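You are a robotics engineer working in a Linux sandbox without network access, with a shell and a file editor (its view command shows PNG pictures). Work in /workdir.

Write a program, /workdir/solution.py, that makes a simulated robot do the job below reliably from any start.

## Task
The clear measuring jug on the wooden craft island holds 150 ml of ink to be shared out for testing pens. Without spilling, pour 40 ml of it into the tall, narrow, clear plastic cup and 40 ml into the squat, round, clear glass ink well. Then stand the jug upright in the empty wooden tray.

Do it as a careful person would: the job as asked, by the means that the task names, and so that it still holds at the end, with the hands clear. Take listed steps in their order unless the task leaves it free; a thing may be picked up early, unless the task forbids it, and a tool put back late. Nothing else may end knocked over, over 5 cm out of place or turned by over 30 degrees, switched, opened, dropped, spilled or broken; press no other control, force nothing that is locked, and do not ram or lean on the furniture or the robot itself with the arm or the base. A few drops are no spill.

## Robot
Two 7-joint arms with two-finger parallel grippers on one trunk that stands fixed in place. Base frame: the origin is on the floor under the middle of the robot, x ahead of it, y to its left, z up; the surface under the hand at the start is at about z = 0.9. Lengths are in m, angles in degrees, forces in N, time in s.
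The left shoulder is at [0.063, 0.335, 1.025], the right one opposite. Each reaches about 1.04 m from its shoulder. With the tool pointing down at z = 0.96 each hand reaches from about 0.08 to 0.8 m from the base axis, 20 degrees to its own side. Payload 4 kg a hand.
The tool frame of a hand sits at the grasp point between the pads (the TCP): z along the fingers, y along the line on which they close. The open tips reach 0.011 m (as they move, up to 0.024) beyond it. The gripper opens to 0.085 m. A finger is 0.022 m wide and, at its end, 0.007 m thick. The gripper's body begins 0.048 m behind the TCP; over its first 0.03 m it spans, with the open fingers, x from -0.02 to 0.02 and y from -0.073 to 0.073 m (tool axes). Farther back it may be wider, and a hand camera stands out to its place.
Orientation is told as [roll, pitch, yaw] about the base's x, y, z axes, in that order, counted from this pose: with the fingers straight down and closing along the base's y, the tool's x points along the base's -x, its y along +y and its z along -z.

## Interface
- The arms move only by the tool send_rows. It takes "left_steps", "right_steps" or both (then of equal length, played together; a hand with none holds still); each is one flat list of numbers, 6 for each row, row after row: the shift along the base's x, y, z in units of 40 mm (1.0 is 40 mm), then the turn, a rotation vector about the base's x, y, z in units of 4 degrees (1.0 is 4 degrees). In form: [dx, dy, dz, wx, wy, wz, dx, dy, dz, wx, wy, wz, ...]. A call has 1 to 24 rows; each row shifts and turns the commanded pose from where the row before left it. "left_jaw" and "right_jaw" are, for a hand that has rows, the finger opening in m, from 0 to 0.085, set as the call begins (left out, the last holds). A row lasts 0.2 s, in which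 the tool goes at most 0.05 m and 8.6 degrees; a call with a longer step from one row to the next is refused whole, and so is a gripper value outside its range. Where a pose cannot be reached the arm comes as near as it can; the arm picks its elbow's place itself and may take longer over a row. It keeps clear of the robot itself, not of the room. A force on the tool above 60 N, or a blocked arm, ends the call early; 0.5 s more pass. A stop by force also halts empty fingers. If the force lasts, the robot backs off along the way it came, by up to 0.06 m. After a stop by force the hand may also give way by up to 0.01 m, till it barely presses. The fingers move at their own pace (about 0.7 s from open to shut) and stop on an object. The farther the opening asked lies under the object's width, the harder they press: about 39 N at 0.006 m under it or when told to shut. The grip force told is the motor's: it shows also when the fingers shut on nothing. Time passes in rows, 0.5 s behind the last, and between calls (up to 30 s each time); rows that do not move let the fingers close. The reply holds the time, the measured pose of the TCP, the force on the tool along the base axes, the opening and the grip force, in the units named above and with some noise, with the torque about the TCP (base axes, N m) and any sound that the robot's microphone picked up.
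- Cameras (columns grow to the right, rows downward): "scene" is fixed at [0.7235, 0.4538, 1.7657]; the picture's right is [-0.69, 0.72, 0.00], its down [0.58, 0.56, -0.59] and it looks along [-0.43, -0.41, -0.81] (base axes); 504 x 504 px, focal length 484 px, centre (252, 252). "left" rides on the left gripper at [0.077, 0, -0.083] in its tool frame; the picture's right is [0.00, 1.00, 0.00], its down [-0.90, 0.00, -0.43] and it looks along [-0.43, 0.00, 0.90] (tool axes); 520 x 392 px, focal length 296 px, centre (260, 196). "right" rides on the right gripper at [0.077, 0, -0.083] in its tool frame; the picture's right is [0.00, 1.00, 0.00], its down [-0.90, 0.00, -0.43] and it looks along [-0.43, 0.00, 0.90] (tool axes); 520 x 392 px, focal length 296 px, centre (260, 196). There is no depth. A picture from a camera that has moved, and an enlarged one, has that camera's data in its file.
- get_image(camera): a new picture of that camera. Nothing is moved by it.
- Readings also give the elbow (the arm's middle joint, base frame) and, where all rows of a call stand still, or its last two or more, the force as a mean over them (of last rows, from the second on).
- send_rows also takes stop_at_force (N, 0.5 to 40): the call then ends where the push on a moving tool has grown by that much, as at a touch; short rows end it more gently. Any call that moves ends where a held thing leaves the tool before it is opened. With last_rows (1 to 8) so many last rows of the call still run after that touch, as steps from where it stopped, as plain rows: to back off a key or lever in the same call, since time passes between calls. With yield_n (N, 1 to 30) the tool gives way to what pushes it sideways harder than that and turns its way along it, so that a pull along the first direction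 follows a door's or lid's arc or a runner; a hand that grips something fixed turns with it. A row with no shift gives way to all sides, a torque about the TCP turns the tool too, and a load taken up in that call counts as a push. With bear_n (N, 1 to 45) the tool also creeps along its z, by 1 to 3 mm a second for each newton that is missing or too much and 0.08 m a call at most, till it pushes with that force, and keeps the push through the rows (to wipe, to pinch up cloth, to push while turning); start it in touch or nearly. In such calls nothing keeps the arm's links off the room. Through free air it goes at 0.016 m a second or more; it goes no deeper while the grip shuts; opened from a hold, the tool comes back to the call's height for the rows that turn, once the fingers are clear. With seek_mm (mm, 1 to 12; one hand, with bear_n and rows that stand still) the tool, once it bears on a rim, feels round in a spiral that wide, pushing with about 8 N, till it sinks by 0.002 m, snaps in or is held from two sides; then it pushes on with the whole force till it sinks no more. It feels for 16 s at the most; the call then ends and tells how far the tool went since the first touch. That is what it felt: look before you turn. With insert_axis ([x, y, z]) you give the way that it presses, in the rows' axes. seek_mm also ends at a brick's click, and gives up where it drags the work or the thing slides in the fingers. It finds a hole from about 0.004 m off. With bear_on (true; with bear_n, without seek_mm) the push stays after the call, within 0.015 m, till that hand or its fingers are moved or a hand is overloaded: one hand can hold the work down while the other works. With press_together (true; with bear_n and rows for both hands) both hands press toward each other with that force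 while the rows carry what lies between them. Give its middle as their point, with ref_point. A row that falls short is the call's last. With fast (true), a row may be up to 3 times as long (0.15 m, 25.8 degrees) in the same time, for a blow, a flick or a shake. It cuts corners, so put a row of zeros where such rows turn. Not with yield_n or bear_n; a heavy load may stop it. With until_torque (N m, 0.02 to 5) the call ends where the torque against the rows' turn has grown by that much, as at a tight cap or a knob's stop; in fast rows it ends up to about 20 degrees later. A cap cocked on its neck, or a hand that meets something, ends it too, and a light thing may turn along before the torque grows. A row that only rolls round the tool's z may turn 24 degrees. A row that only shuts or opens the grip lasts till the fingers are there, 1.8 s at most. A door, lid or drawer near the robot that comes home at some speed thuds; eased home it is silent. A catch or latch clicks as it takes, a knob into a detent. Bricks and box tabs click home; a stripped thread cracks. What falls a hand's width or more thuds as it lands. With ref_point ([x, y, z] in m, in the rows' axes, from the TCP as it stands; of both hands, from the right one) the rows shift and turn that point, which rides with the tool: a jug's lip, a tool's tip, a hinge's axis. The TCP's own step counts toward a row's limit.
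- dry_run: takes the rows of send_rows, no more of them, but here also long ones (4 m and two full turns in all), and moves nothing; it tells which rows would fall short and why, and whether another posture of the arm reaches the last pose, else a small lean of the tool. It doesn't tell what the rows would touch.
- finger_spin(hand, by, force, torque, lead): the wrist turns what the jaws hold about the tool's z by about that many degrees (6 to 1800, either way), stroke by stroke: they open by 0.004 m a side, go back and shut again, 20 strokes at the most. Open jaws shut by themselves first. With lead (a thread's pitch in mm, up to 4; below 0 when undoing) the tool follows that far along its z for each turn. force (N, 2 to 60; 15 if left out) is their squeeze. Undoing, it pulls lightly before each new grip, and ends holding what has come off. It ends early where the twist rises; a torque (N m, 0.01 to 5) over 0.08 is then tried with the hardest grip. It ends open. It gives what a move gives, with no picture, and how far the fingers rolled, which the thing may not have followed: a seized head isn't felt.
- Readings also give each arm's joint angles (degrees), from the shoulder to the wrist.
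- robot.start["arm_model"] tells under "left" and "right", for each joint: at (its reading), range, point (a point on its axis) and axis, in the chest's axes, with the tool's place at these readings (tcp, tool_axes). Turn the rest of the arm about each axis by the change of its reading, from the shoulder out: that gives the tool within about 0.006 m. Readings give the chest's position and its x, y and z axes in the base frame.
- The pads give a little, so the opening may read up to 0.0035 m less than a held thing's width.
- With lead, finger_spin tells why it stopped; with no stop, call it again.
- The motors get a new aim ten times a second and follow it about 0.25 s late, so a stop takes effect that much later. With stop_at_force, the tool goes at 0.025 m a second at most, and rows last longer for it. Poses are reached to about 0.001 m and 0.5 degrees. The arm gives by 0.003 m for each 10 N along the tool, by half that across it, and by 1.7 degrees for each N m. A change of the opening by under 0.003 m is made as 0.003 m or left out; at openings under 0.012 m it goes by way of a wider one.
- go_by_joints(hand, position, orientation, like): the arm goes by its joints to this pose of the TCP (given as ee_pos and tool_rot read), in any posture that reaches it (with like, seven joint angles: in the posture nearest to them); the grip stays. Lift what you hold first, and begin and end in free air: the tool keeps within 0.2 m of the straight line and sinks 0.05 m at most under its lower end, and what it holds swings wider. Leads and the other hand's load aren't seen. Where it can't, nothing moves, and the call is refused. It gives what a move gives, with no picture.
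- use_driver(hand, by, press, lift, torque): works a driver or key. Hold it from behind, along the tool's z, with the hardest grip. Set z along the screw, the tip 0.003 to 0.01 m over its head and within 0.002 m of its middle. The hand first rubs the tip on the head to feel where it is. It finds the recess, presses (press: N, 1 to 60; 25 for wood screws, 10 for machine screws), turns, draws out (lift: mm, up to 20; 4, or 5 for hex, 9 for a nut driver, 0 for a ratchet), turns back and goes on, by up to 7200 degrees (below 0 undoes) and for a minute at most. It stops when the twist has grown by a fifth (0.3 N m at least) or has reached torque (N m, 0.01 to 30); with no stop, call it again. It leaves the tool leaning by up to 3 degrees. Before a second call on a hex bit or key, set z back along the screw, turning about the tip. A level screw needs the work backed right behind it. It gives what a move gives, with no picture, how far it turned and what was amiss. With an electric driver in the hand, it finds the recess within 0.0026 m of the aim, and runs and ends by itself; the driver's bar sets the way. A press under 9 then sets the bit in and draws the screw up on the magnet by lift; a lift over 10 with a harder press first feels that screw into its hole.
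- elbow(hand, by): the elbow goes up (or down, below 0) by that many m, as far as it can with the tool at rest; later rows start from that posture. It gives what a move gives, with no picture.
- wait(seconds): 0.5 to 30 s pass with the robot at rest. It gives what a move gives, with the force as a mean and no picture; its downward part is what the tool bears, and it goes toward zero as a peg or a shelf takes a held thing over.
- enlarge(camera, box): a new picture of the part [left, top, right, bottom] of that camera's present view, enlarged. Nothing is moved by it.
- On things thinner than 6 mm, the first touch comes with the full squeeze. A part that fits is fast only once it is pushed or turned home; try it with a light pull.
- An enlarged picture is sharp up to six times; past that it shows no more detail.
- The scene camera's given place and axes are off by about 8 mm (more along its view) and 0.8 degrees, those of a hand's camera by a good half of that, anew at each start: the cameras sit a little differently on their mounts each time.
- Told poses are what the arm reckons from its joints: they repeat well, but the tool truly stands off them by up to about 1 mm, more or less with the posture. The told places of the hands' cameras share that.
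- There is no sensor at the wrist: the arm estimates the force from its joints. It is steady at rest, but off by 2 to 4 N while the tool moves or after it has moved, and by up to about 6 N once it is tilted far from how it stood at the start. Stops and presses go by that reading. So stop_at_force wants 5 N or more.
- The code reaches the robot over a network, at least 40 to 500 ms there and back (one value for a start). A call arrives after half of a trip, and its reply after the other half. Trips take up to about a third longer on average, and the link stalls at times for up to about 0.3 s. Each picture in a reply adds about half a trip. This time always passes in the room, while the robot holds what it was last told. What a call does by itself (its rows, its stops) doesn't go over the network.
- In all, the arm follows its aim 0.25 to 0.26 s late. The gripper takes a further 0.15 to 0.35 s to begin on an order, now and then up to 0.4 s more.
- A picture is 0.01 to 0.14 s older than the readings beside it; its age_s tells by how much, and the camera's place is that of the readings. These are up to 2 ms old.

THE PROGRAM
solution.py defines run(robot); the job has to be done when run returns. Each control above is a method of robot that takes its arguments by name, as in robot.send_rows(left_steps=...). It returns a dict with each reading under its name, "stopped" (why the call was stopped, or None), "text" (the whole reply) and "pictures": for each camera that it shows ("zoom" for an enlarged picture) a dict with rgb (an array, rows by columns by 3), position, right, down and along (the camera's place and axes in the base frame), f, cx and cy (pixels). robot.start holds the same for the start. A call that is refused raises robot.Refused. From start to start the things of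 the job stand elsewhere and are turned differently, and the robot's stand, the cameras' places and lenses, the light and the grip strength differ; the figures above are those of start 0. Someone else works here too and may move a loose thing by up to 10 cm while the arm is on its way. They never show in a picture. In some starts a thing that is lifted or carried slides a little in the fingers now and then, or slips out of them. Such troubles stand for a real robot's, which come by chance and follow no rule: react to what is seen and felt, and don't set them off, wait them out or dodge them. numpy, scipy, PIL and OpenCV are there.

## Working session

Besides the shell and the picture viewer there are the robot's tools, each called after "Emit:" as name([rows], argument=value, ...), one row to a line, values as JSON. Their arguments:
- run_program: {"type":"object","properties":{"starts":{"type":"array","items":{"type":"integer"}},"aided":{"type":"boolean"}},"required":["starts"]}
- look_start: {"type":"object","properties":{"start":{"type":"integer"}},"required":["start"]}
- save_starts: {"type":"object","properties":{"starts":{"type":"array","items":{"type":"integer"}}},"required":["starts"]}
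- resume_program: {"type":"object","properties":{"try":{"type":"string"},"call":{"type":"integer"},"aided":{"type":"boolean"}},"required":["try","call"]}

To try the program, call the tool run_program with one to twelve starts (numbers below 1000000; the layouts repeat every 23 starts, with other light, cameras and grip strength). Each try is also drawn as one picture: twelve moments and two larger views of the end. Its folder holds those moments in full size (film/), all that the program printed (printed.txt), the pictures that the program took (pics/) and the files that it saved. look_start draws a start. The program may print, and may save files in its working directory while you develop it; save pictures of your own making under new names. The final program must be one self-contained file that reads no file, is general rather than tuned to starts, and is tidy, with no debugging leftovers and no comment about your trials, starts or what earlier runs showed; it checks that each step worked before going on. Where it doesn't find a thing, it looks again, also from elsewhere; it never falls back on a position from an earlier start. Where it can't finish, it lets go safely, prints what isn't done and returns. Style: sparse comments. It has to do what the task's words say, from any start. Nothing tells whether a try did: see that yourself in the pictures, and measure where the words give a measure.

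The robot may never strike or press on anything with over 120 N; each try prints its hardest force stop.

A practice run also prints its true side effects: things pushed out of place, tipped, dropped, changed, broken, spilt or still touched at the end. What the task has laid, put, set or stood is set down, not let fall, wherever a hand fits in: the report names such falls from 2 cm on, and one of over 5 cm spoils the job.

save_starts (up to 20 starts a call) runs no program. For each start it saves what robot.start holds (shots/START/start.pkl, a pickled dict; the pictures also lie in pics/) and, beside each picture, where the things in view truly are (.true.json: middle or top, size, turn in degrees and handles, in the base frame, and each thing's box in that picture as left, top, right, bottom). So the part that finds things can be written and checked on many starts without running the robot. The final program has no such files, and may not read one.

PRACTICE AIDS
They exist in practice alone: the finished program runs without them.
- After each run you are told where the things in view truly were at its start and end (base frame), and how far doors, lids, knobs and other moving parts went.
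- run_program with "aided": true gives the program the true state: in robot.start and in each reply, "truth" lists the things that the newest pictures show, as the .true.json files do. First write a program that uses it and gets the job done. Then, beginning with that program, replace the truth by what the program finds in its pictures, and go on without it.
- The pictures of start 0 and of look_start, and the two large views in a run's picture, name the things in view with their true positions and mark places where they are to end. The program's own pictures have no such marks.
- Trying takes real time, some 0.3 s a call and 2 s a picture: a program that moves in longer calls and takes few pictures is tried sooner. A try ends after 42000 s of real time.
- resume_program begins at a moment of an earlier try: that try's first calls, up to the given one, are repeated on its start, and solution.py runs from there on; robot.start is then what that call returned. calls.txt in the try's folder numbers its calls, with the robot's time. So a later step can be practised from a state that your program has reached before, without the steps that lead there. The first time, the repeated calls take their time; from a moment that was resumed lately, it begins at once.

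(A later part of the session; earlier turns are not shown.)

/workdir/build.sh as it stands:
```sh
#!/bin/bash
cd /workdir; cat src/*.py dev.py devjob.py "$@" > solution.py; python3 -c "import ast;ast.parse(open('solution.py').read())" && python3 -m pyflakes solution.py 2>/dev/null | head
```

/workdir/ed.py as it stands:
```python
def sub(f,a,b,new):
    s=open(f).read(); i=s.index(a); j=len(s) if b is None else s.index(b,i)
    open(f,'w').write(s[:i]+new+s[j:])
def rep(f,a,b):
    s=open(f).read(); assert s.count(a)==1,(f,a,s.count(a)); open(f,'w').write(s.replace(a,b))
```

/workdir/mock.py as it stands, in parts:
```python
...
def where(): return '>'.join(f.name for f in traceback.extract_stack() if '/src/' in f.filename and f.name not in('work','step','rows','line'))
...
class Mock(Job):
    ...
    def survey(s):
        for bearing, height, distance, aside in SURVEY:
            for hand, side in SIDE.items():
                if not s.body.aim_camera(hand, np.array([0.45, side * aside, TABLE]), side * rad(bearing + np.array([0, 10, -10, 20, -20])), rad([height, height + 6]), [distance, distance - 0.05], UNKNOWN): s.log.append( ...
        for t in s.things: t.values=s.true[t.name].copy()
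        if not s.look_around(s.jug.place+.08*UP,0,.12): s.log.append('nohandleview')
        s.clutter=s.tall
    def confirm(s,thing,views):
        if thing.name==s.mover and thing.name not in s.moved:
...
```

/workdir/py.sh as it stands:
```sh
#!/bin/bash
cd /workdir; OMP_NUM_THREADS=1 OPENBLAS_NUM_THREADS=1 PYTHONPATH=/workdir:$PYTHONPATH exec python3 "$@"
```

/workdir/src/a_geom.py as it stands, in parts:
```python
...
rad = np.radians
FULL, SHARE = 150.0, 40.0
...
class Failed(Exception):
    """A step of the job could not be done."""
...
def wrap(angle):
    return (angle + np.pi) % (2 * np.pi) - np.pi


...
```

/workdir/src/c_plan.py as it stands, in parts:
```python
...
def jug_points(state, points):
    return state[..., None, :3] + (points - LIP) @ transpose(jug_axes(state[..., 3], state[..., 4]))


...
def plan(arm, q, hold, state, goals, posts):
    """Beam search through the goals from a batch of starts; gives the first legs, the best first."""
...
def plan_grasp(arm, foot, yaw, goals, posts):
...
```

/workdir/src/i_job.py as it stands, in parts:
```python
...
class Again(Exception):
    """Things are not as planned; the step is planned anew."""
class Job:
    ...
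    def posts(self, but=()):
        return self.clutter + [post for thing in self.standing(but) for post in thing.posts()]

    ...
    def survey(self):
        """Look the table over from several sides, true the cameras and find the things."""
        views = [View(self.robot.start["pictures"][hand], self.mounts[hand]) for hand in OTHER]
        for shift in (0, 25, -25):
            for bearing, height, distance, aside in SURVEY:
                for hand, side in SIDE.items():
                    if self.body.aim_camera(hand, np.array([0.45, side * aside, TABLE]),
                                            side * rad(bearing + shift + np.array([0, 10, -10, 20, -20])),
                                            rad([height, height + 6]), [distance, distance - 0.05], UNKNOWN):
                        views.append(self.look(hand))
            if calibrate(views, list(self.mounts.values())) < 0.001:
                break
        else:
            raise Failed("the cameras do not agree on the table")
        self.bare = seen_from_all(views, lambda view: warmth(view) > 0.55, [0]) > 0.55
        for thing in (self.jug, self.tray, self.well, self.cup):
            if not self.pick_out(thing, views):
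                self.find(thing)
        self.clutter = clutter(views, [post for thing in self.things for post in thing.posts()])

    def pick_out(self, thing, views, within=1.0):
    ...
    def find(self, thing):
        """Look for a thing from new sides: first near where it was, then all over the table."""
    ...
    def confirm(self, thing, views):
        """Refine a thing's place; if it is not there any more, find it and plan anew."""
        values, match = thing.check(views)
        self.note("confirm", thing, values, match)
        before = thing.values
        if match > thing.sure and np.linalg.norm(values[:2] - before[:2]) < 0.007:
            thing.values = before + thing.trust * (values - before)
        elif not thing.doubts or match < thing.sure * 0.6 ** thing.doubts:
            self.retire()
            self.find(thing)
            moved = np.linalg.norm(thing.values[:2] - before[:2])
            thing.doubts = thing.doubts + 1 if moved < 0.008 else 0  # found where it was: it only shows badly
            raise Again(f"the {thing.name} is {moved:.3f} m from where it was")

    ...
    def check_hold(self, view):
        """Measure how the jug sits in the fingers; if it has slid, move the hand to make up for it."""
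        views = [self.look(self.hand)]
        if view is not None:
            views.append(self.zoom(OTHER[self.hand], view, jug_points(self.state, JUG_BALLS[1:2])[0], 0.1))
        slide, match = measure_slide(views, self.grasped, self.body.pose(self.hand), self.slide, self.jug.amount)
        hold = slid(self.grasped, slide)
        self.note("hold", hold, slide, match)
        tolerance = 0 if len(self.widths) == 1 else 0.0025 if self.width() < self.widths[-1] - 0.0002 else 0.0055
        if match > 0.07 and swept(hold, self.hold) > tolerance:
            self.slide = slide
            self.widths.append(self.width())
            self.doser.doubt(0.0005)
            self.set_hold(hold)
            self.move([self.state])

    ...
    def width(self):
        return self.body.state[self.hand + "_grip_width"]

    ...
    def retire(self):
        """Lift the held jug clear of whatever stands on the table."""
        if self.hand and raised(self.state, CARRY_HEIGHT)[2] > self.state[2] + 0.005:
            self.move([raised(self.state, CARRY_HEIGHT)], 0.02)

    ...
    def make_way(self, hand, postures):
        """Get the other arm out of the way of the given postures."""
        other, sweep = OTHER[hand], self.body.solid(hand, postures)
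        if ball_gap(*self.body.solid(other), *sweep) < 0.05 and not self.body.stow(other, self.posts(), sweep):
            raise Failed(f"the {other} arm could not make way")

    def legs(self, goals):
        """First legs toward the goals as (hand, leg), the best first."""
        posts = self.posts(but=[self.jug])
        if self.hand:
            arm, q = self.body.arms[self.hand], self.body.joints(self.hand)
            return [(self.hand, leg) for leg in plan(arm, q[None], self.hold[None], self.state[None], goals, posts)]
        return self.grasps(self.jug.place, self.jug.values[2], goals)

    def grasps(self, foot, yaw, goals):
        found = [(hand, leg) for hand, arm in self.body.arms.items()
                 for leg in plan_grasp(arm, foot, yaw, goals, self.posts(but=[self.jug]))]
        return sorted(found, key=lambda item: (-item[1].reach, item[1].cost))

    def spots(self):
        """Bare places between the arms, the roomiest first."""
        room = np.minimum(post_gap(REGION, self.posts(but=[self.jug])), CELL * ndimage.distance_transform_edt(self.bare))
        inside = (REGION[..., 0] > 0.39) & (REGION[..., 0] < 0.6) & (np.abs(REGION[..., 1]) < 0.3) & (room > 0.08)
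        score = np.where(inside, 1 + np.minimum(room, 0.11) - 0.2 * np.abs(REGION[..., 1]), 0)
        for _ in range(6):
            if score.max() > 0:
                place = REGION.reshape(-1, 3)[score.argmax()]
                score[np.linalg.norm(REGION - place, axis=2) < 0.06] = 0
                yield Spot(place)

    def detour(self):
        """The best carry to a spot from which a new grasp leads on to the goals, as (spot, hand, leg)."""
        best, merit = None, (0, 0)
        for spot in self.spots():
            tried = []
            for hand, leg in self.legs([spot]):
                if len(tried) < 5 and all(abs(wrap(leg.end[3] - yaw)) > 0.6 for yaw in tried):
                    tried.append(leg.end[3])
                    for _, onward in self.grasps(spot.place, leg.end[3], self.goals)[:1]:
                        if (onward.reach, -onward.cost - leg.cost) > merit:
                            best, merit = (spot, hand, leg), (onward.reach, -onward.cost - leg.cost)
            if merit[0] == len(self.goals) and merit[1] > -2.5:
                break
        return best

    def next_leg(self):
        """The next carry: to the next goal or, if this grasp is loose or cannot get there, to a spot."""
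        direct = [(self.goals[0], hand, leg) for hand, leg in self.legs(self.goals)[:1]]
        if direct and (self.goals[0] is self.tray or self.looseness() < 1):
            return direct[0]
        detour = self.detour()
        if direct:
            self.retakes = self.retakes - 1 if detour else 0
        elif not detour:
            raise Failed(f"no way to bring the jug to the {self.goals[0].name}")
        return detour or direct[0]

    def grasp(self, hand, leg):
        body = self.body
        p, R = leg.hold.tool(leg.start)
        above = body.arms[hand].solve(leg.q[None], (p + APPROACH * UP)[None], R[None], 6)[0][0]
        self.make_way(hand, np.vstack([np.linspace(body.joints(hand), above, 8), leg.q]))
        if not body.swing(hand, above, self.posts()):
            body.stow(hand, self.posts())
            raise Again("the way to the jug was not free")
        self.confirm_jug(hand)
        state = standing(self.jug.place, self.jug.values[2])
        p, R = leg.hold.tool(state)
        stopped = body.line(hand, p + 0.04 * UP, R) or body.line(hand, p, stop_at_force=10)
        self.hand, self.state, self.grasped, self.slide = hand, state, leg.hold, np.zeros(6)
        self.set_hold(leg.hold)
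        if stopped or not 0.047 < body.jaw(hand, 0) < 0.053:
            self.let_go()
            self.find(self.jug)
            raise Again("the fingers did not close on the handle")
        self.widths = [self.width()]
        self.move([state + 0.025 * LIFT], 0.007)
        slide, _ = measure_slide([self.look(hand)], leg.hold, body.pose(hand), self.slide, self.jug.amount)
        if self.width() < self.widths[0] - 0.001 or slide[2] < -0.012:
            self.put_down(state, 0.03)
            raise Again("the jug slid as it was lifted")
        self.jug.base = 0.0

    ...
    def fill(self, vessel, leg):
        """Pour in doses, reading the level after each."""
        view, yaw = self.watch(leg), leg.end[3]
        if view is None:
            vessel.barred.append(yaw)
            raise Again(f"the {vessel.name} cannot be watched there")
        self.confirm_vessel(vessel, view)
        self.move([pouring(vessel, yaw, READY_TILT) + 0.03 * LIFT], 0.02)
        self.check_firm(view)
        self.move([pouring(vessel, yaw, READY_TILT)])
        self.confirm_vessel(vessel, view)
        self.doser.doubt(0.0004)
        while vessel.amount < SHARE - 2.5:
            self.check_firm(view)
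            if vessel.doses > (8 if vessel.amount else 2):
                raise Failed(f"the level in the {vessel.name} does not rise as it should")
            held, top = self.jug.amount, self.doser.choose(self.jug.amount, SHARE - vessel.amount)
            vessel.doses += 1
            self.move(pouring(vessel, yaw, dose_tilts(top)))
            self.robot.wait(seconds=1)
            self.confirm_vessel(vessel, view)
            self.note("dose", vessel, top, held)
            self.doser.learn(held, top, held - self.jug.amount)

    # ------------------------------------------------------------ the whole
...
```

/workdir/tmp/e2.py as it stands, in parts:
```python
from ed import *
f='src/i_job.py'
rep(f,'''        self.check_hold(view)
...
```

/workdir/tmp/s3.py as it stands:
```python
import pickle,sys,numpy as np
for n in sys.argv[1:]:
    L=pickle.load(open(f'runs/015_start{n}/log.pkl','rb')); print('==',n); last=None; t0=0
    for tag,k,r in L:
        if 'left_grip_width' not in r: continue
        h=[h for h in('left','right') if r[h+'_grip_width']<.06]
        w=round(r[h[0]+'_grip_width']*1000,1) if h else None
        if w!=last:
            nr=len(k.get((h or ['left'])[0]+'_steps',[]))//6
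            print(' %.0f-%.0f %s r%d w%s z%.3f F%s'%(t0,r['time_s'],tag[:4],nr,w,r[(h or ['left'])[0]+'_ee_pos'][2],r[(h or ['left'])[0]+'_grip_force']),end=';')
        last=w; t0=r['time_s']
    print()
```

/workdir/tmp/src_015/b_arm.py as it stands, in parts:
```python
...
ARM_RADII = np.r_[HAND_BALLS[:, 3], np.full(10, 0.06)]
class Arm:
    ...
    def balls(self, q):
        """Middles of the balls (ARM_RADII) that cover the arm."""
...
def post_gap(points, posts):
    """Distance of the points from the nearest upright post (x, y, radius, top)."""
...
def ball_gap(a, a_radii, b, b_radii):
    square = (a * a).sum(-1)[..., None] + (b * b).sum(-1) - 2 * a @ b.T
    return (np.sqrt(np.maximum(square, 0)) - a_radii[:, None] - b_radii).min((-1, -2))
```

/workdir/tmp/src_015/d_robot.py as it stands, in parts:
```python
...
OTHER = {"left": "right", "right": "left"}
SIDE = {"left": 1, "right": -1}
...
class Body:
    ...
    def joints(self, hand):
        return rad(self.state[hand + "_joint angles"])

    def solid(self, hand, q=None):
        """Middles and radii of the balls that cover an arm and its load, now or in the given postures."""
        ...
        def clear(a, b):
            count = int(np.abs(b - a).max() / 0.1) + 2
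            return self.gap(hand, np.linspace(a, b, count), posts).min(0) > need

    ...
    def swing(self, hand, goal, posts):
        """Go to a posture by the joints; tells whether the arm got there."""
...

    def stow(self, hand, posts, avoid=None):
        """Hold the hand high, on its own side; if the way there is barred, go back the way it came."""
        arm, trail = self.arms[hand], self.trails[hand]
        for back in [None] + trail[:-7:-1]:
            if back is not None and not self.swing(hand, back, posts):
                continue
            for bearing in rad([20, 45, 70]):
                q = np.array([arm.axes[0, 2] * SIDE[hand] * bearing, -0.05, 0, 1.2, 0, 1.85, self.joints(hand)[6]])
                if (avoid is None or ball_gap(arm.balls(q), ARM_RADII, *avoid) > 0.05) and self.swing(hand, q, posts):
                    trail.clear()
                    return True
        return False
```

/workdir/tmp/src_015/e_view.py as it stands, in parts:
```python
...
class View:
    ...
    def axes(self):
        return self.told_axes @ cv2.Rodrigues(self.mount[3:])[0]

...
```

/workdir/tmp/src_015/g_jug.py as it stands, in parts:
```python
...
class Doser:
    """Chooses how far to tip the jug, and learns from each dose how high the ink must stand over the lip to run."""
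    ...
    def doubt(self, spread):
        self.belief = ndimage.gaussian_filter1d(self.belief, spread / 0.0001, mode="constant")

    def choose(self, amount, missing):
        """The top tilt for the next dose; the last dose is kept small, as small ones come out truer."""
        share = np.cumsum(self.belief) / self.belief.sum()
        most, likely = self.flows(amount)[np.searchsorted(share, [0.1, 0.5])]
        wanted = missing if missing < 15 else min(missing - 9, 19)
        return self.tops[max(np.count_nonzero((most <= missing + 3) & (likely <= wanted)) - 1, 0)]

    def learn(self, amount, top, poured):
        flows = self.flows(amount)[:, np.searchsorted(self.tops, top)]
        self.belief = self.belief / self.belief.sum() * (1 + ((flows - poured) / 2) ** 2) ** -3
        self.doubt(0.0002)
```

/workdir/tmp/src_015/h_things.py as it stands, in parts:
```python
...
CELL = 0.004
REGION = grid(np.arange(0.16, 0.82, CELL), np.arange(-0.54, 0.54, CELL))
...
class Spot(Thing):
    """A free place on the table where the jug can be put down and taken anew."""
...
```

View /workdir/tmp/a.png

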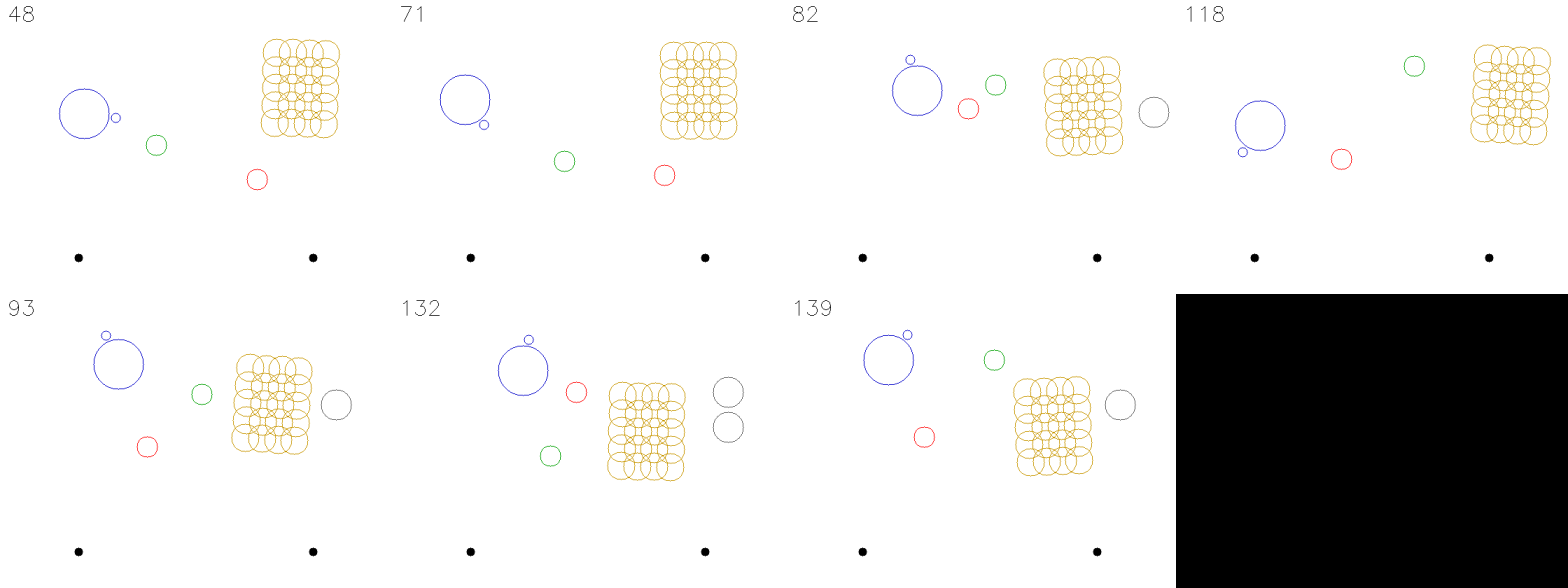

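```bash
cd /workdir && cat > tmp/e3.py <<'E'
from ed import *
f='src/i_job.py'
sub(f,'    def spots(self):','    def next_leg','''    def spots(self):
        """Bare places between the arms, roomy ones near the jug first."""
        room = np.minimum(post_gap(REGION, self.posts(but=[self.jug])), CELL * ndimage.distance_transform_edt(self.bare))
        x, y, _ = np.moveaxis(REGION, -1, 0)
        way = np.linalg.norm(REGION[..., :2] - (self.state if self.hand else self.jug.place)[:2], axis=2)
        score = np.where((x > 0.37) & (x < 0.54) & (np.abs(y) < 0.32) & (room > 0.08),
                         1 + np.minimum(room, 0.1) - 0.1 * np.abs(y) - 0.15 * way, 0)
        for _ in range(6):
            if score.max() > 0:
                place = REGION.reshape(-1, 3)[score.argmax()]
                score[np.linalg.norm(REGION - place, axis=2) < 0.06] = 0
                yield Spot(place)

    def detour(self):
        """The best carry to a spot from which a new grasp leads on to the goals, as (spot, hand, leg)."""
        best, merit = None, (0, 0)
        for spot in self.spots():
            tried = []
            for hand, leg in self.legs([spot]):
                if len(tried) < 5 and all(abs(wrap(leg.end[3] - yaw)) > 0.6 for yaw in tried):
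                    tried.append(leg.end[3])
                    for _, onward in self.grasps(spot.place, leg.end[3], self.goals)[:1]:
                        if (onward.reach, -onward.cost - leg.cost) > merit:
                            best, merit = (spot, hand, leg), (onward.reach, -onward.cost - leg.cost)
                    if merit > (len(self.goals), -0.7 - 0.8 * len(self.goals)):
                        return best
        return best

''')
rep(f,'''                self.find(thing)
        self.clutter =''','''                self.find(thing)
        self.bare |= np.linalg.norm(REGION - self.jug.place, axis=2) < 0.095
        self.clutter =''')
rep(f,'''            self.retire()
            raise Again("the jug met something''','''            self.bare &= np.linalg.norm(REGION[..., :2] - jug_points(end, np.zeros((1, 3)))[0, :2], axis=2) > 0.04
            self.retire()
            raise Again("the jug met something''')
rep(f,'        self.widths = [self.width()]\n','        self.widths, self.doser = [self.width()], Doser()\n')
rep(f,'''            held, top = self.jug.amount, self.doser.choose(self.jug.amount, SHARE - vessel.amount)
''','''            held, width = self.jug.amount, self.width()
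            top = self.doser.choose(held, SHARE - vessel.amount)
''')
rep(f,'''            self.doser.learn(held, top, held - self.jug.amount)
''','''            if self.width() > width - 0.0005:
                self.doser.learn(held, top, held - self.jug.amount)
''')
rep(f,'''            self.doser.doubt(0.0005)
''','''            self.doser.doubt(0.0005 if tolerance else 0.0001)
''')
rep(f,'''        self.doser.doubt(0.0004)
''','''        self.doser.doubt(0.0003)
''')
rep(f,'if ball_gap(*self.body.solid(other), *sweep) < 0.05 and not self.body.stow(other, self.posts(), sweep):\n            raise Failed(f"the {other} arm could not make way")',
 'if ball_gap(*self.body.solid(other), *sweep) < 0.05:\n            self.body.stow(other, self.posts(), sweep)\n        if ball_gap(*self.body.solid(other), *sweep) < 0.01:\n            raise Failed(f"the {other} arm could not make way")')
f='src/d_robot.py'
sub(f,'    def stow(',None,'''    def stow(self, hand, posts, avoid=None):
        """Hold the hand high, on its own side; if the way there is barred, go back the way it came."""
        arm, trail = self.arms[hand], self.trails[hand]
        rests = np.array([[arm.axes[0, 2] * SIDE[hand] * bearing, lean, 0, 1.2, 0, 1.85, self.joints(hand)[6]]
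                          for lean in (-0.05, -0.4) for bearing in rad([20, 45, 70])])
        if avoid is not None:
            gaps = np.minimum(ball_gap(arm.balls(rests), ARM_RADII, *avoid), 0.06)
            rests = rests[gaps > gaps.max() - 0.01]
        for back in [None] + trail[:-7:-1]:
            if (back is None or self.swing(hand, back, posts)) and any(self.swing(hand, q, posts) for q in rests[:3]):
                trail.clear()
                return
''')
rep('mock.py',"        s.clutter=s.tall\n","        s.clutter=s.tall; s.bare&=np.linalg.norm(REGION-s.jug.place,axis=2)>.12; s.bare|=np.linalg.norm(REGION-s.jug.place,axis=2)<.095\n")
E
./py.sh tmp/e3.py && grep -n "stow(" src/*.py && timeout 570 ./py.sh mock.py "[48,71]+list(range(23))"
```

```text
src/d_robot.py:128:    def stow(self, hand, posts, avoid=None):
src/i_job.py:219:            self.body.stow(other, self.posts(), sweep)
src/i_job.py:282:            body.stow(hand, self.posts())
src/i_job.py:412:                self.body.stow(hand, self.posts())
48 ok cupL2 cup2 spot1 cupR3 cup3 spot1 cupR3 cup3 spot1 wellR2 well2 tray1 noside mv:cup t245 cpu49  ['the cup cannot be watched there.']
71 FAILED the right arm could not make way cupL2 cup2 mv: t64 cpu5  
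0 ok cupL3 cup3 well2 tray1 mv: t124 cpu9  
1 ok cupL3 cup3 well2 tray1 mv: t140 cpu9  
2 ok cupL2 cup2 well1 spot1 trayR1 tray1 mv: t162 cpu15  
3 ok cupL1 cup1 spot1 wellR2 well2 tray1 mv: t166 cpu17  
4 ok cupL3 cup3 well2 tray1 mv: t130 cpu10  
5 ok cupL2 cup2 well1 spot1 trayR1 tray1 mv: t160 cpu14  
6 ok cupL3 cup3 well2 tray1 mv: t126 cpu8  
7 ok cupL3 cup3 well2 tray1 mv: t136 cpu7  
8 ok cupL3 cup3 well2 tray1 mv: t129 cpu7  
9 ok cupL3 cup3 well2 tray1 mv: t128 cpu8  
10 ok cupR3 cup3 well2 tray1 mv: t137 cpu11  
11 ok cupR3 cup3 well2 tray1 mv: t130 cpu10  
12 ok cupL3 cup3 well2 tray1 mv: t142 cpu9  
13 ok cupL1 cup1 spot1 wellR2 well2 tray1 mv: t166 cpu17  
14 ok cupL3 cup3 well2 tray1 noside mv: t130 cpu8  
15 ok cupL3 cup3 well2 tray1 mv: t142 cpu11  
16 ok cupL3 cup3 well2 tray1 mv: t138 cpu7  
17 ok cupL3 cup3 well2 tray1 mv: t129 cpu9  
18 ok cupL3 cup3 well2 tray1 mv: t145 cpu10  
19 ok cupL3 cup3 well2 tray1 mv: t133 cpu10  
20 ok cupL3 cup3 well2 tray1 mv: t129 cpu6  
21 ok cupR3 cup3 well2 tray1 mv: t123 cpu10  
22 ok cupR3 cup3 well2 tray1 mv: t139 cpu14  
failed 1 of 25
```

```bash
cd /workdir && cat > tmp/e4.py <<'E'
from ed import *
f='src/i_job.py'
sub(f,'    def legs(self','    def spots','''    def obstacles(self, hand):
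        """The posts that a carry has to keep clear of, with the other arm's shoulder."""
        return self.posts(but=[self.jug]) + [(*self.body.arms[OTHER[hand]].points[1, :2], 0.06, 1.35)]

    def legs(self, goals):
        """First legs toward the goals as (hand, leg), the best first."""
        hand = self.hand
        if not hand:
            return self.grasps(self.jug.place, self.jug.values[2], goals)
        return [(hand, leg) for leg in plan(self.body.arms[hand], self.body.joints(hand)[None], self.hold[None],
                                            self.state[None], goals, self.obstacles(hand))]

    def grasps(self, foot, yaw, goals):
        found = [(hand, leg) for hand, arm in self.body.arms.items()
                 for leg in plan_grasp(arm, foot, yaw, goals, self.obstacles(hand))]
        return sorted(found, key=lambda item: (-item[1].reach, item[1].cost))

''')
E
./py.sh tmp/e4.py && timeout 570 ./py.sh mock.py "[48,71,2,10]+list(range(23,46))" q; ./build.sh
```

```text
48 ok cupL2 cup2 spot1 cupR3 cup3 spot1 wellR2 well2 tray1 noside mv:cup t210 cpu44  
71 ok cupL2 cup2 spot1 wellR2 well2 tray1 tray1 noside mv:tray t183 cpu20  
36 ok cupL1 cup1 spot1 wellR2 well2 well2 spot1 wellR2 well2 tray1 mv:ink  t219 cpu27  ['the ink well cannot be watched ther']
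37 ok cupL3 cupL3 cup3 well2 spot1 wellL2 well2 tray1 noside mv:jug t192 cpu21  
failed 0 of 27
```

Emit:
run_program(starts=[289,290,293,294,296,297,298,300,301,302,303,304], aided=true)

```text
start 289: the program ran to its end; ended at 262 s after 124 calls; force stops 0; side effects: none; picture: runs/016_start289/film.png
truly, at the start (base frame, m): measuring jug middle [0.537, 0.186, 0.972], turned 13.0 degrees; pen cup middle [0.447, 0.054, 0.942], turned -29.0 degrees; ink well middle [0.576, -0.136, 0.923], turned 67.0 degrees; finished work tray middle [0.521, -0.318, 0.917], turned -180.0 degrees; paste pump middle [0.499, -0.496, 1.044], slid to -0.0 (shut 0.0, open 0.013); ink swab middle [0.65, 0.084, 0.904], turned 90.0 degrees; paste dispenser middle [0.48, -0.496, 0.956], turned 90.0 degrees
truly, at the end (base frame, m): measuring jug middle [0.521, -0.328, 0.98], turned 96.0 degrees; pen cup middle [0.447, 0.054, 0.942], turned -29.0 degrees; ink well middle [0.576, -0.136, 0.923], turned 67.0 degrees; finished work tray middle [0.521, -0.318, 0.917], turned -180.0 degrees; paste pump middle [0.499, -0.496, 1.044], slid to -0.0 (shut 0.0, open 0.013); paste dispenser middle [0.48, -0.496, 0.956], turned 90.0 degrees; wrapping cloth middle [0.51, 0.52, 0.9], its own corners [[0.349, 0.341, 0.9], [0.689, 0.359, 0.9], [0.671, 0.699, 0.9], [0.331, 0.681, 0.9]], 100% lying open; paste pot middle [0.58, -0.496, 0.923], turned 0.0 degrees
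truly, parts that move: paste pump slides from 0 (shut) to 13 (open) mm: -0 at the start, -0 to -0 on the way, -0 at the end
left [] 40.0 38.8
262.1

start 290: the program ran to its end; ended at 213 s after 87 calls; force stops 0; side effects: jug tipped; spilled 121 ml or g; jug is still touched; something was spilt; picture: runs/016_start290/film.png
truly, at the start (base frame, m): measuring jug middle [0.404, 0.3, 0.972], turned -171.0 degrees; pen cup middle [0.493, 0.167, 0.942], turned 47.0 degrees; ink well middle [0.556, 0.042, 0.923], turned -133.0 degrees; finished work tray middle [0.39, -0.149, 0.917], turned -5.0 degrees; paste dispenser middle [0.376, -0.35, 0.956], turned 90.0 degrees; paste pot middle [0.476, -0.35, 0.923], turned 0.0 degrees; swatch card middle [0.65, 0.04, 0.901], turned 0.0 degrees; ink swab middle [0.6, 0.184, 0.904], turned 90.0 degrees
truly, at the end (base frame, m): measuring jug middle [0.063, 0.089, 0.802], turned 6.0 degrees; pen cup middle [0.493, 0.167, 0.942], turned 47.0 degrees; ink well middle [0.556, 0.042, 0.923], turned -133.0 degrees; finished work tray middle [0.39, -0.151, 0.917], turned -5.0 degrees; paste pump middle [0.395, -0.35, 1.044], slid to -0.0 (shut 0.0, open 0.013); paste dispenser middle [0.376, -0.35, 0.956], turned 90.0 degrees; paste pot middle [0.476, -0.35, 0.923], turned 0.0 degrees; wrapping cloth middle [0.46, 0.62, 0.9], its own corners [[0.299, 0.441, 0.9], [0.639, 0.459, 0.9], [0.621, 0.799, 0.9], [0.281, 0.781, 0.9]], 100% lying open
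truly, parts that move: paste pump slides from 0 (shut) to 13 (open) mm: -0 at the start, -0 to -0 on the way, -0 at the end
Planning anew: the jug has slid in the fingers.
STOPPED the jug was not found
left ['cup', 'ink well', 'tray'] 25.9 0.0
213.1

start 293: the program ran to its end; ended at 240 s after 99 calls; force stops 0; side effects: none; picture: runs/016_start293/film.png
truly, at the start (base frame, m): measuring jug middle [0.508, 0.142, 0.972], turned 140.0 degrees; pen cup middle [0.48, -0.001, 0.942], turned -95.0 degrees; ink well middle [0.33, 0.121, 0.923], turned 67.0 degrees; finished work tray middle [0.42, -0.22, 0.917], turned 0.0 degrees; paste pump middle [0.439, -0.4, 1.044], slid to -0.0 (shut 0.0, open 0.013); paste dispenser middle [0.42, -0.4, 0.956], turned 90.0 degrees; paste pot middle [0.52, -0.4, 0.923], turned 0.0 degrees; ink swab middle [0.65, 0.134, 0.904], turned 90.0 degrees
truly, at the end (base frame, m): measuring jug middle [0.38, -0.222, 0.98], turned 119.0 degrees; pen cup middle [0.48, -0.001, 0.942], turned -95.0 degrees; ink well middle [0.33, 0.121, 0.923], turned 67.0 degrees; finished work tray middle [0.42, -0.22, 0.917], turned 0.0 degrees; paste pump middle [0.439, -0.4, 1.044], slid to -0.0 (shut 0.0, open 0.013); paste dispenser middle [0.42, -0.4, 0.956], turned 90.0 degrees; paste pot middle [0.52, -0.4, 0.923], turned 0.0 degrees; wrapping cloth middle [0.51, 0.57, 0.9], its own corners [[0.349, 0.391, 0.9], [0.689, 0.409, 0.9], [0.671, 0.749, 0.9], [0.331, 0.731, 0.9]], 100% lying open
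truly, parts that move: paste pump slides from 0 (shut) to 13 (open) mm: -0 at the start, -0 to -0 on the way, -0 at the end
left [] 39.6 39.3
240.2

start 294: the program ran to its end; ended at 531 s after 247 calls; force stops 0; side effects: none; picture: runs/016_start294/film.png
truly, at the start (base frame, m): measuring jug middle [0.446, 0.232, 0.972], turned 149.0 degrees; pen cup middle [0.625, 0.18, 0.942], turned 97.0 degrees; ink well middle [0.377, -0.001, 0.923], turned -121.0 degrees; finished work tray middle [0.554, -0.121, 0.917], turned 100.0 degrees; paste pump middle [0.549, -0.361, 1.044], slid to -0.0 (shut 0.0, open 0.013); paste dispenser middle [0.53, -0.361, 0.956], turned 90.0 degrees
truly, at the end (base frame, m): measuring jug middle [0.559, -0.127, 0.98], turned 130.0 degrees; pen cup middle [0.625, 0.18, 0.942], turned 97.0 degrees; ink well middle [0.377, -0.001, 0.923], turned -121.0 degrees; finished work tray middle [0.554, -0.121, 0.917], turned 100.0 degrees; paste pump middle [0.549, -0.361, 1.044], slid to -0.0 (shut 0.0, open 0.013); paste dispenser middle [0.53, -0.361, 0.956], turned 90.0 degrees; wrapping cloth middle [0.56, 0.57, 0.9], its own corners [[0.399, 0.391, 0.9], [0.739, 0.409, 0.9], [0.721, 0.749, 0.9], [0.381, 0.731, 0.9]], 100% lying open
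truly, parts that move: paste pump slides from 0 (shut) to 13 (open) mm: -0 at the start, -0 to -0 on the way, -0 at the end
Planning anew: the jug has slid in the fingers.
Planning anew: the jug has slid in the fingers.
Planning anew: the jug has slid in the fingers.
Planning anew: the jug has slid in the fingers.
left [] 39.9 39.3
530.6

start 296: the program ran to its end; ended at 250 s after 121 calls; force stops 0; side effects: none; picture: runs/016_start296/film.png
truly, at the start (base frame, m): measuring jug middle [0.399, 0.254, 0.972], turned 109.0 degrees; pen cup middle [0.35, 0.045, 0.942], turned -149.0 degrees; ink well middle [0.435, 0.034, 0.923], turned -28.0 degrees; finished work tray middle [0.415, -0.17, 0.917], turned 0.0 degrees; paste pump middle [0.434, -0.35, 1.044], slid to -0.0 (shut 0.0, open 0.013); paste dispenser middle [0.415, -0.35, 0.956], turned 90.0 degrees; paste pot middle [0.515, -0.35, 0.923], turned 0.0 degrees; ink swab middle [0.65, 0.184, 0.904], turned 90.0 degrees
truly, at the end (base frame, m): measuring jug middle [0.388, -0.165, 0.98], turned 48.0 degrees; pen cup middle [0.35, 0.045, 0.942], turned -149.0 degrees; ink well middle [0.435, 0.034, 0.923], turned -28.0 degrees; finished work tray middle [0.415, -0.17, 0.917], turned 0.0 degrees; paste pump middle [0.434, -0.35, 1.044], slid to -0.0 (shut 0.0, open 0.013); paste dispenser middle [0.415, -0.35, 0.956], turned 90.0 degrees; paste pot middle [0.515, -0.35, 0.923], turned 0.0 degrees; wrapping cloth middle [0.51, 0.62, 0.9], its own corners [[0.349, 0.441, 0.9], [0.689, 0.459, 0.9], [0.671, 0.799, 0.9], [0.331, 0.781, 0.9]], 100% lying open
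truly, parts that move: paste pump slides from 0 (shut) to 13 (open) mm: -0 at the start, -0 to -0 on the way, -0 at the end
left [] 39.0 39.3
249.8

start 297: the program ran to its end; ended at 299 s after 127 calls; force stops 0; side effects: none; picture: runs/016_start297/film.png
truly, at the start (base frame, m): measuring jug middle [0.401, 0.13, 0.972], turned 163.0 degrees; pen cup middle [0.569, 0.058, 0.942], turned -158.0 degrees; ink well middle [0.569, -0.067, 0.923], turned 53.0 degrees; finished work tray middle [0.417, -0.285, 0.917], turned -175.0 degrees; paste pump middle [0.45, -0.45, 1.044], slid to -0.0 (shut 0.0, open 0.013); paste dispenser middle [0.431, -0.45, 0.956], turned 90.0 degrees; ink swab middle [0.65, 0.084, 0.904], turned 90.0 degrees; paste pot middle [0.531, -0.45, 0.923], turned 0.0 degrees
truly, at the end (base frame, m): measuring jug middle [0.406, -0.283, 0.98], turned 2.0 degrees; pen cup middle [0.569, 0.058, 0.942], turned -159.0 degrees; ink well middle [0.569, -0.067, 0.923], turned 53.0 degrees; finished work tray middle [0.417, -0.285, 0.917], turned -175.0 degrees; paste pump middle [0.45, -0.45, 1.044], slid to -0.0 (shut 0.0, open 0.013); paste dispenser middle [0.431, -0.45, 0.956], turned 90.0 degrees; paste pot middle [0.531, -0.45, 0.923], turned 0.0 degrees; wrapping cloth middle [0.51, 0.52, 0.9], its own corners [[0.349, 0.341, 0.9], [0.689, 0.359, 0.9], [0.671, 0.699, 0.9], [0.331, 0.681, 0.9]], 100% lying open
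truly, parts that move: paste pump slides from 0 (shut) to 13 (open) mm: -0 at the start, -0 to -0 on the way, -0 at the end
Planning anew: the jug has slid in the fingers.
left [] 40.9 38.7
299.3

start 298: the program ran to its end; ended at 218 s after 79 calls; force stops 0; side effects: pen cup10 tipped; jug tipped; spilled 142 ml or g; pen cup10 was pushed out of place; jug was dropped, not set down; something was spilt; picture: runs/016_start298/film.png
truly, at the start (base frame, m): measuring jug middle [0.472, 0.193, 0.972], turned -107.0 degrees; pen cup middle [0.292, 0.084, 0.942], turned -178.0 degrees; ink well middle [0.455, 0.017, 0.923], turned 165.0 degrees; finished work tray middle [0.418, -0.231, 0.917], turned -111.0 degrees; paste pump middle [0.449, -0.446, 1.044], slid to -0.0 (shut 0.0, open 0.013); paste dispenser middle [0.43, -0.446, 0.956], turned 90.0 degrees; ink swab middle [0.6, 0.134, 0.904], turned 90.0 degrees; swatch card middle [0.65, -0.01, 0.901], turned 0.0 degrees
truly, at the end (base frame, m): measuring jug middle [0.289, 0.069, 0.948], turned 151.0 degrees; pen cup middle [0.205, 0.209, 0.02], turned 119.0 degrees; ink well middle [0.482, 0.024, 0.923], turned 161.0 degrees; finished work tray middle [0.418, -0.231, 0.917], turned -111.0 degrees; paste pump middle [0.449, -0.446, 1.044], slid to -0.0 (shut 0.0, open 0.013); paste dispenser middle [0.43, -0.446, 0.956], turned 90.0 degrees; paste pot middle [0.53, -0.446, 0.923], turned 0.0 degrees; wrapping cloth middle [0.46, 0.57, 0.9], its own corners [[0.299, 0.391, 0.9], [0.639, 0.409, 0.9], [0.621, 0.749, 0.9], [0.281, 0.731, 0.9]], 100% lying open
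truly, parts that move: paste pump slides from 0 (shut) to 13 (open) mm: -0 at the start, -0 to -0 on the way, -0 at the end
Planning anew: the jug has slid in the fingers.
STOPPED the jug was not found
left ['cup', 'ink well', 'tray'] 23.8 0.0
218.5

start 300: the program ran to its end; ended at 468 s after 176 calls; force stops 0; side effects: none; picture: runs/016_start300/film.png
truly, at the start (base frame, m): measuring jug middle [0.593, 0.257, 0.972], turned -85.0 degrees; pen cup middle [0.387, 0.183, 0.942], turned -120.0 degrees; ink well middle [0.573, -0.069, 0.923], turned -24.0 degrees; finished work tray middle [0.484, -0.22, 0.917], turned 0.0 degrees; paste pump middle [0.503, -0.4, 1.044], slid to -0.0 (shut 0.0, open 0.013); paste dispenser middle [0.484, -0.4, 0.956], turned 90.0 degrees
truly, at the end (base frame, m): measuring jug middle [0.489, -0.226, 0.98], turned 119.0 degrees; pen cup middle [0.387, 0.183, 0.942], turned -120.0 degrees; ink well middle [0.573, -0.069, 0.923], turned -24.0 degrees; finished work tray middle [0.484, -0.22, 0.917], turned 0.0 degrees; paste pump middle [0.503, -0.4, 1.044], slid to -0.0 (shut 0.0, open 0.013); paste dispenser middle [0.484, -0.4, 0.956], turned 90.0 degrees; paste pot middle [0.584, -0.4, 0.923], turned 0.0 degrees; wrapping cloth middle [0.56, 0.57, 0.9], its own corners [[0.399, 0.391, 0.9], [0.739, 0.409, 0.9], [0.721, 0.749, 0.9], [0.381, 0.731, 0.9]], 100% lying open
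truly, parts that move: paste pump slides from 0 (shut) to 13 (open) mm: -0 at the start, -0 to -0 on the way, -0 at the end
Planning anew: the jug has slid in the fingers.
left [] 40.0 39.4
467.6

start 301: the program ran to its end; ended at 276 s after 121 calls; force stops 0; side effects: none; picture: runs/016_start301/film.png
truly, at the start (base frame, m): measuring jug middle [0.491, 0.344, 0.972], turned -84.0 degrees; pen cup middle [0.324, -0.164, 0.942], turned -149.0 degrees; ink well middle [0.377, 0.07, 0.923], turned 2.0 degrees; finished work tray middle [0.48, -0.307, 0.917], turned 0.0 degrees; ink swab middle [0.65, 0.184, 0.904], turned 90.0 degrees
truly, at the end (base frame, m): measuring jug middle [0.487, -0.304, 0.98], turned -143.0 degrees; pen cup middle [0.324, -0.164, 0.942], turned -150.0 degrees; ink well middle [0.377, 0.07, 0.923], turned 3.0 degrees; finished work tray middle [0.48, -0.307, 0.917], turned 0.0 degrees; paste pump middle [0.499, -0.487, 1.044], slid to -0.0 (shut 0.0, open 0.013); paste dispenser middle [0.48, -0.487, 0.956], turned 90.0 degrees; paste pot middle [0.58, -0.487, 0.923], turned 0.0 degrees; wrapping cloth middle [0.51, 0.62, 0.9], its own corners [[0.349, 0.441, 0.9], [0.689, 0.459, 0.9], [0.671, 0.799, 0.9], [0.331, 0.781, 0.9]], 100% lying open
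truly, parts that move: paste pump slides from 0 (shut) to 13 (open) mm: -0 at the start, -0 to -0 on the way, -0 at the end
left [] 39.3 38.3
276.3

start 302: the program ran to its end; ended at 297 s after 119 calls; force stops 0; side effects: none; picture: runs/016_start302/film.png
truly, at the start (base frame, m): measuring jug middle [0.452, 0.29, 0.972], turned -137.0 degrees; pen cup middle [0.424, 0.073, 0.942], turned -96.0 degrees; ink well middle [0.631, -0.134, 0.923], turned -28.0 degrees; finished work tray middle [0.53, -0.34, 0.917], turned 0.0 degrees
truly, at the end (base frame, m): measuring jug middle [0.531, -0.349, 0.98], turned 113.0 degrees; pen cup middle [0.424, 0.073, 0.942], turned -96.0 degrees; ink well middle [0.631, -0.134, 0.923], turned -28.0 degrees; finished work tray middle [0.53, -0.34, 0.917], turned 0.0 degrees; paste dispenser middle [0.53, -0.52, 0.956], turned 90.0 degrees
truly, parts that move: paste pump slides from 0 (shut) to 13 (open) mm: -0 at the start, -0 to -0 on the way, -0 at the end
left [] 40.7 39.4
297.1

start 303: the program ran to its end; ended at 240 s after 98 calls; force stops 0; side effects: none; picture: runs/016_start303/film.png
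truly, at the start (base frame, m): measuring jug middle [0.514, 0.24, 0.972], turned -164.0 degrees; pen cup middle [0.36, 0.182, 0.942], turned -48.0 degrees; ink well middle [0.533, 0.078, 0.923], turned 112.0 degrees; finished work tray middle [0.454, -0.15, 0.917], turned 138.0 degrees; paste pump middle [0.499, -0.363, 1.044], slid to -0.0 (shut 0.0, open 0.013); paste dispenser middle [0.48, -0.363, 0.956], turned 90.0 degrees; swatch card middle [0.7, -0.01, 0.901], turned 0.0 degrees
truly, at the end (base frame, m): measuring jug middle [0.421, -0.131, 0.98], turned 68.0 degrees; pen cup middle [0.36, 0.182, 0.942], turned -48.0 degrees; ink well middle [0.533, 0.078, 0.923], turned 112.0 degrees; finished work tray middle [0.454, -0.15, 0.917], turned 138.0 degrees; paste pump middle [0.499, -0.363, 1.044], slid to -0.0 (shut 0.0, open 0.013); paste dispenser middle [0.48, -0.363, 0.956], turned 90.0 degrees; wrapping cloth middle [0.51, 0.57, 0.9], its own corners [[0.349, 0.391, 0.9], [0.689, 0.409, 0.9], [0.671, 0.749, 0.9], [0.331, 0.731, 0.9]], 100% lying open; paste pot middle [0.58, -0.363, 0.923], turned 0.0 degrees
truly, parts that move: paste pump slides from 0 (shut) to 13 (open) mm: -0 at the start, -0 to -0 on the way, -0 at the end
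left [] 38.9 39.0
240.3

start 304: the program ran to its end; ended at 204 s after 98 calls; force stops 0; side effects: none; picture: runs/016_start304/film.png
truly, at the start (base frame, m): measuring jug middle [0.571, 0.282, 0.972], turned 24.0 degrees; pen cup middle [0.453, 0.078, 0.942], turned 53.0 degrees; ink well middle [0.45, -0.01, 0.923], turned 59.0 degrees; finished work tray middle [0.544, -0.215, 0.917], turned -175.0 degrees; wrapping cloth middle [0.56, 0.57, 0.9], its own corners [[0.399, 0.391, 0.9], [0.739, 0.409, 0.9], [0.721, 0.749, 0.9], [0.381, 0.731, 0.9]], 100% lying open; paste pump middle [0.549, -0.437, 1.044], slid to -0.0 (shut 0.0, open 0.013); paste dispenser middle [0.53, -0.437, 0.956], turned 90.0 degrees
truly, at the end (base frame, m): measuring jug middle [0.497, -0.215, 0.98], turned 133.0 degrees; pen cup middle [0.453, 0.078, 0.942], turned 53.0 degrees; ink well middle [0.45, -0.01, 0.923], turned 59.0 degrees; finished work tray middle [0.544, -0.215, 0.917], turned -175.0 degrees; paste pump middle [0.549, -0.437, 1.044], slid to -0.0 (shut 0.0, open 0.013); paste dispenser middle [0.53, -0.437, 0.956], turned 90.0 degrees; wrapping cloth middle [0.56, 0.57, 0.9], its own corners [[0.399, 0.391, 0.9], [0.739, 0.409, 0.9], [0.721, 0.749, 0.9], [0.381, 0.731, 0.9]], 100% lying open; paste pot middle [0.63, -0.437, 0.923], turned 0.0 degrees
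truly, parts that move: paste pump slides from 0 (shut) to 13 (open) mm: -0 at the start, -0 to -0 on the way, -0 at the end
left [] 41.3 38.0
204.0
```

```bash
cd /workdir && for f in runs/016_*/notes.txt; do echo -n "${f:14:3}: "; grep -E " (hold|touch|dose) " $f | awk '{ if($2=="hold") printf "%s%s%s%s ", $3,$4,$5,$NF; else if($2=="dose") printf "(%s) ",$5; else printf "| " }' | sed 's/w4/w/g' | cut -c1-620; echo; done; sed -i 's/015_start/016_start/' tmp/s3.py; python3 tmp/s3.py 290 298 294 300
```

```text
289: z-4p-1.4y-0.2w8.8 z-5p-0.6y-0.3w8.8 (+17.4) z-5p-0.8y0.0w8.8 (+14.4) z-4p-1.8y0.3w8.8 (+8.1) z-9p-0.8y1.6w8.4 | z-2p-0.8y0.1w8.0 z-2p0.0y0.1w8.0 (+17.3) z-1p-0.4y0.2w8.0 (+11.9) z-2p-0.4y-0.1w8.0 (+9.6) z-5p0.0y-9.2w7.6 | 

290: z2p-0.1y0.0w8.8 z1p-0.7y0.4w8.8 (+19.6) z-4p-0.6y2.6w8.4 (+6.4) z-8p0.6y6.9w7.6 

293: z-6p-2.1y0.0w8.5 z-6p-2.0y-0.1w8.5 (+15.8) z-6p-2.3y0.1w8.5 (+14.4) z-6p-2.3y-0.0w8.5 (+9.4) z-5p-1.9y0.2w8.5 z-7p-1.6y0.6w8.5 (+5.9) z-13p0.8y-0.0w8.5 (+21.7) z-12p0.4y-0.2w8.5 (+11.8) z-17p-0.8y-4.5w7.5 | 

294: z-11p-0.9y-5.9w7.6 z-11p-1.6y-5.6w7.6 (+22.2) z-10p-2.1y-5.3w7.2 z-10p-1.6y-5.8w7.2 | z-4p-0.9y3.0w8.4 z-3p-1.0y2.2w8.4 (+8.0) z-3p-0.9y2.9w8.4 (+9.8) z-7p0.0y7.7w7.6 z-9p0.5y9.8w6.8 | z-4p-1.5y-6.0w7.6 z-5p-1.2y-5.7w7.6 (+12.8) z-6p-0.2y-7.6w7.2 z-10p1.9y-12.8w5.2 | z1p-1.6y3.0w8.9 z-1p-0.8y2.6w8.9 (+6.2) z-1p-0.7y4.4w8.4 (+6.0) z-4p-0.0y8.2w7.6 z-4p0.2y7.3w7.6 | z1p-0.4y-0.1w8.9 z1p-0.1y0.0w8.9 (+12.3) z-0p0.3y0.0w8.9 (+1.9) z-6p-0.4y-6.3w7.6 | 

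296: z-4p-0.2y-2.4w8.0 z-4p-0.5y-2.8w8.0 (+18.0) z-4p-0.6y-3.4w8.0 (+13.0) z-5p-0.3y-2.9w8.0 (+8.0) z-7p-0.3y-6.4w7.7 | z-1p-0.0y0.7w8.9 z-1p-0.1y1.0w8.9 (+18.5) z-1p-0.1y0.8w8.9 (+12.2) z-1p-0.2y1.0w8.9 (+8.6) z-5p-1.3y4.7w8.3 | 

297: z-21p1.8y0.2w4.9 z-24p3.4y-9.6w4.9 | z-0p0.3y-0.0w9.0 z1p-0.5y-0.1w9.0 (+23.2) z0p0.7y0.2w9.0 (+6.2) z1p0.8y-0.3w9.0 (+11.5) z1p-0.3y-0.4w9.0 z-0p0.5y0.0w9.0 (+18.3) z-1p1.3y-0.0w9.0 (+11.8) z-0p0.6y-0.0w9.0 (+8.5) z-1p0.8y0.5w9.0 | 

298: z-9p0.3y6.0w7.6 z-8p-0.4y4.5w7.6 (+23.8) z-10p1.0y7.1w7.2 

300: z-4p0.6y-2.4w8.2 z-8p0.9y-5.7w7.5 | z-8p-0.5y-0.9w8.2 | z-0p0.1y-0.9w9.0 z-1p-0.2y-0.7w9.0 (+20.6) z0p0.1y-0.8w9.0 (+11.4) z-1p0.2y-0.6w9.0 (+8.1) z-4p-0.8y-6.9w7.5 | z-6p-0.5y-0.2w9.0 z-6p-0.3y-0.2w9.0 (+25.2) z-6p-0.5y-0.1w9.0 (+14.1) z-9p-0.7y-0.6w8.2 | 

301: z0p-0.7y0.0w8.6 z1p-0.6y0.0w8.6 (+18.2) z0p-0.6y-0.1w8.6 (+12.7) z0p-0.4y0.0w8.6 (+8.5) z2p-1.5y0.7w8.6 z2p-1.6y0.2w8.6 (+18.6) z1p-1.0y0.2w8.6 (+11.8) z2p-1.5y0.2w8.6 (+7.9) z-0p-0.3y0.6w8.6 | z0p0.9y-0.5w8.6 | 

302: z0p0.4y0.1w8.8 z1p0.1y0.3w8.8 (+22.6) z2p0.4y0.5w8.8 (+9.4) z1p0.0y0.3w8.8 (+8.7) z-0p0.2y0.2w8.8 | z2p-0.7y-0.3w8.8 z1p-0.2y0.1w8.8 (+14.4) z0p-0.1y0.0w8.8 (+15.3) z0p-0.1y0.1w8.8 (+9.7) z2p0.2y-0.6w8.8 | 

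303: z-0p-0.5y-0.3w8.8 z1p-0.4y-0.3w8.8 (+14.8) z1p-0.4y-0.3w8.8 (+17.4) z1p-0.3y-0.3w8.8 (+6.7) z-0p-0.1y-0.4w8.8 z-0p-0.5y-0.3w8.8 (+18.2) z-1p-0.4y-0.4w8.8 (+12.2) z-1p-0.4y-0.2w8.8 (+8.5) z-0p0.4y-0.0w8.8 | 

304: z0p-0.7y0.3w8.8 z1p-0.5y0.3w8.8 (+19.1) z1p-0.4y-0.3w8.8 (+10.4) z1p-0.5y-0.2w8.8 (+11.8) z1p-1.0y-0.2w8.8 z0p-0.5y0.1w8.8 (+17.3) z-0p-0.6y0.3w8.8 (+12.9) z-0p-0.6y0.4w8.8 (+7.8) z-1p-0.2y1.3w8.8 | 

== 290
 74-76 send r1 w48.8 z1.018 F23.2; 102-108 send r19 w48.4 z1.105 F22.8; 114-119 send r19 w47.6 z1.110 F20.4; 125-138 send r22 w26.8 z1.080 F1.7; 138-140 send r1 wNone z1.081 F0.0;
== 298
 91-93 send r1 w48.8 z1.018 F30.6; 95-102 send r24 w48.0 z1.180 F29.0; 102-104 send r10 w47.6 z1.182 F28.0; 117-124 send r19 w47.2 z1.112 F25.8; 141-145 send r24 w0.0 z1.138 F12.0; 145-146 send r0 wNone z1.267 F0.0;
== 294
 77-79 send r1 w48.9 z1.018 F40.6; 80-88 send r24 w48.4 z1.161 F39.9; 88-93 send r24 w47.6 z1.182 F35.0; 105-112 send r19 w47.2 z1.115 F34.8; 147-148 send r1 wNone z1.029 F0.1; 173-175 send r1 w48.9 z1.018 F40.8; 176-183 send r20 w48.4 z1.182 F40.1; 221-226 send r24 w47.6 z1.185 F36.1; 238-252 send r20 w46.8 z1.079 F41.4; 261-262 send r1 wNone z1.028 F0.0; 289-291 send r1 w48.9 z1.018 F40.5; 293-300 send r24 w47.6 z1.182 F36.6; 309-316 send r19 w47.2 z1.086 F34.4; 330-334 send r16 w45.2 z1.078 F41.1; 347-348 send r0 wNone z1.091 F0.1; 373-375 send r1 w48.9 z1.018 F41.5; 397-404 send r19 w48.4 z1.083 F39.7; 409-414 send r19 w47.6 z1.083 F36.6; 440-441 send r1 wNone z1.023 F0.0; 466-468 send r1 w48.9 z1.018 F40.6; 495-502 send r19 w48.4 z1.083 F38.8; 504-509 send r18 w47.6 z1.072 F36.6; 520-522 send r0 wNone z1.117 F0.2;
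== 300
 103-106 send r1 w49.0 z1.018 F35.9; 122-124 send r4 w48.2 z1.136 F33.3; 124-128 send r1 w47.5 z1.139 F31.4; 159-160 send r1 wNone z1.026 F0.0; 189-191 send r1 w49.0 z1.018 F37.3; 191-194 send r6 w48.2 z1.043 F37.2; 231-233 send r0 wNone z1.091 F0.1; 254-257 send r1 w49.0 z1.018 F36.8; 313-323 send r19 w48.2 z1.107 F34.7; 337-342 send r18 w47.5 z1.073 F33.2; 357-359 send r0 wNone z1.080 F0.2; 375-377 send r1 w49.0 z1.018 F36.4; 432-437 send r20 w48.2 z1.079 F34.7; 455-456 send r0 wNone z1.118 F0.2;
```

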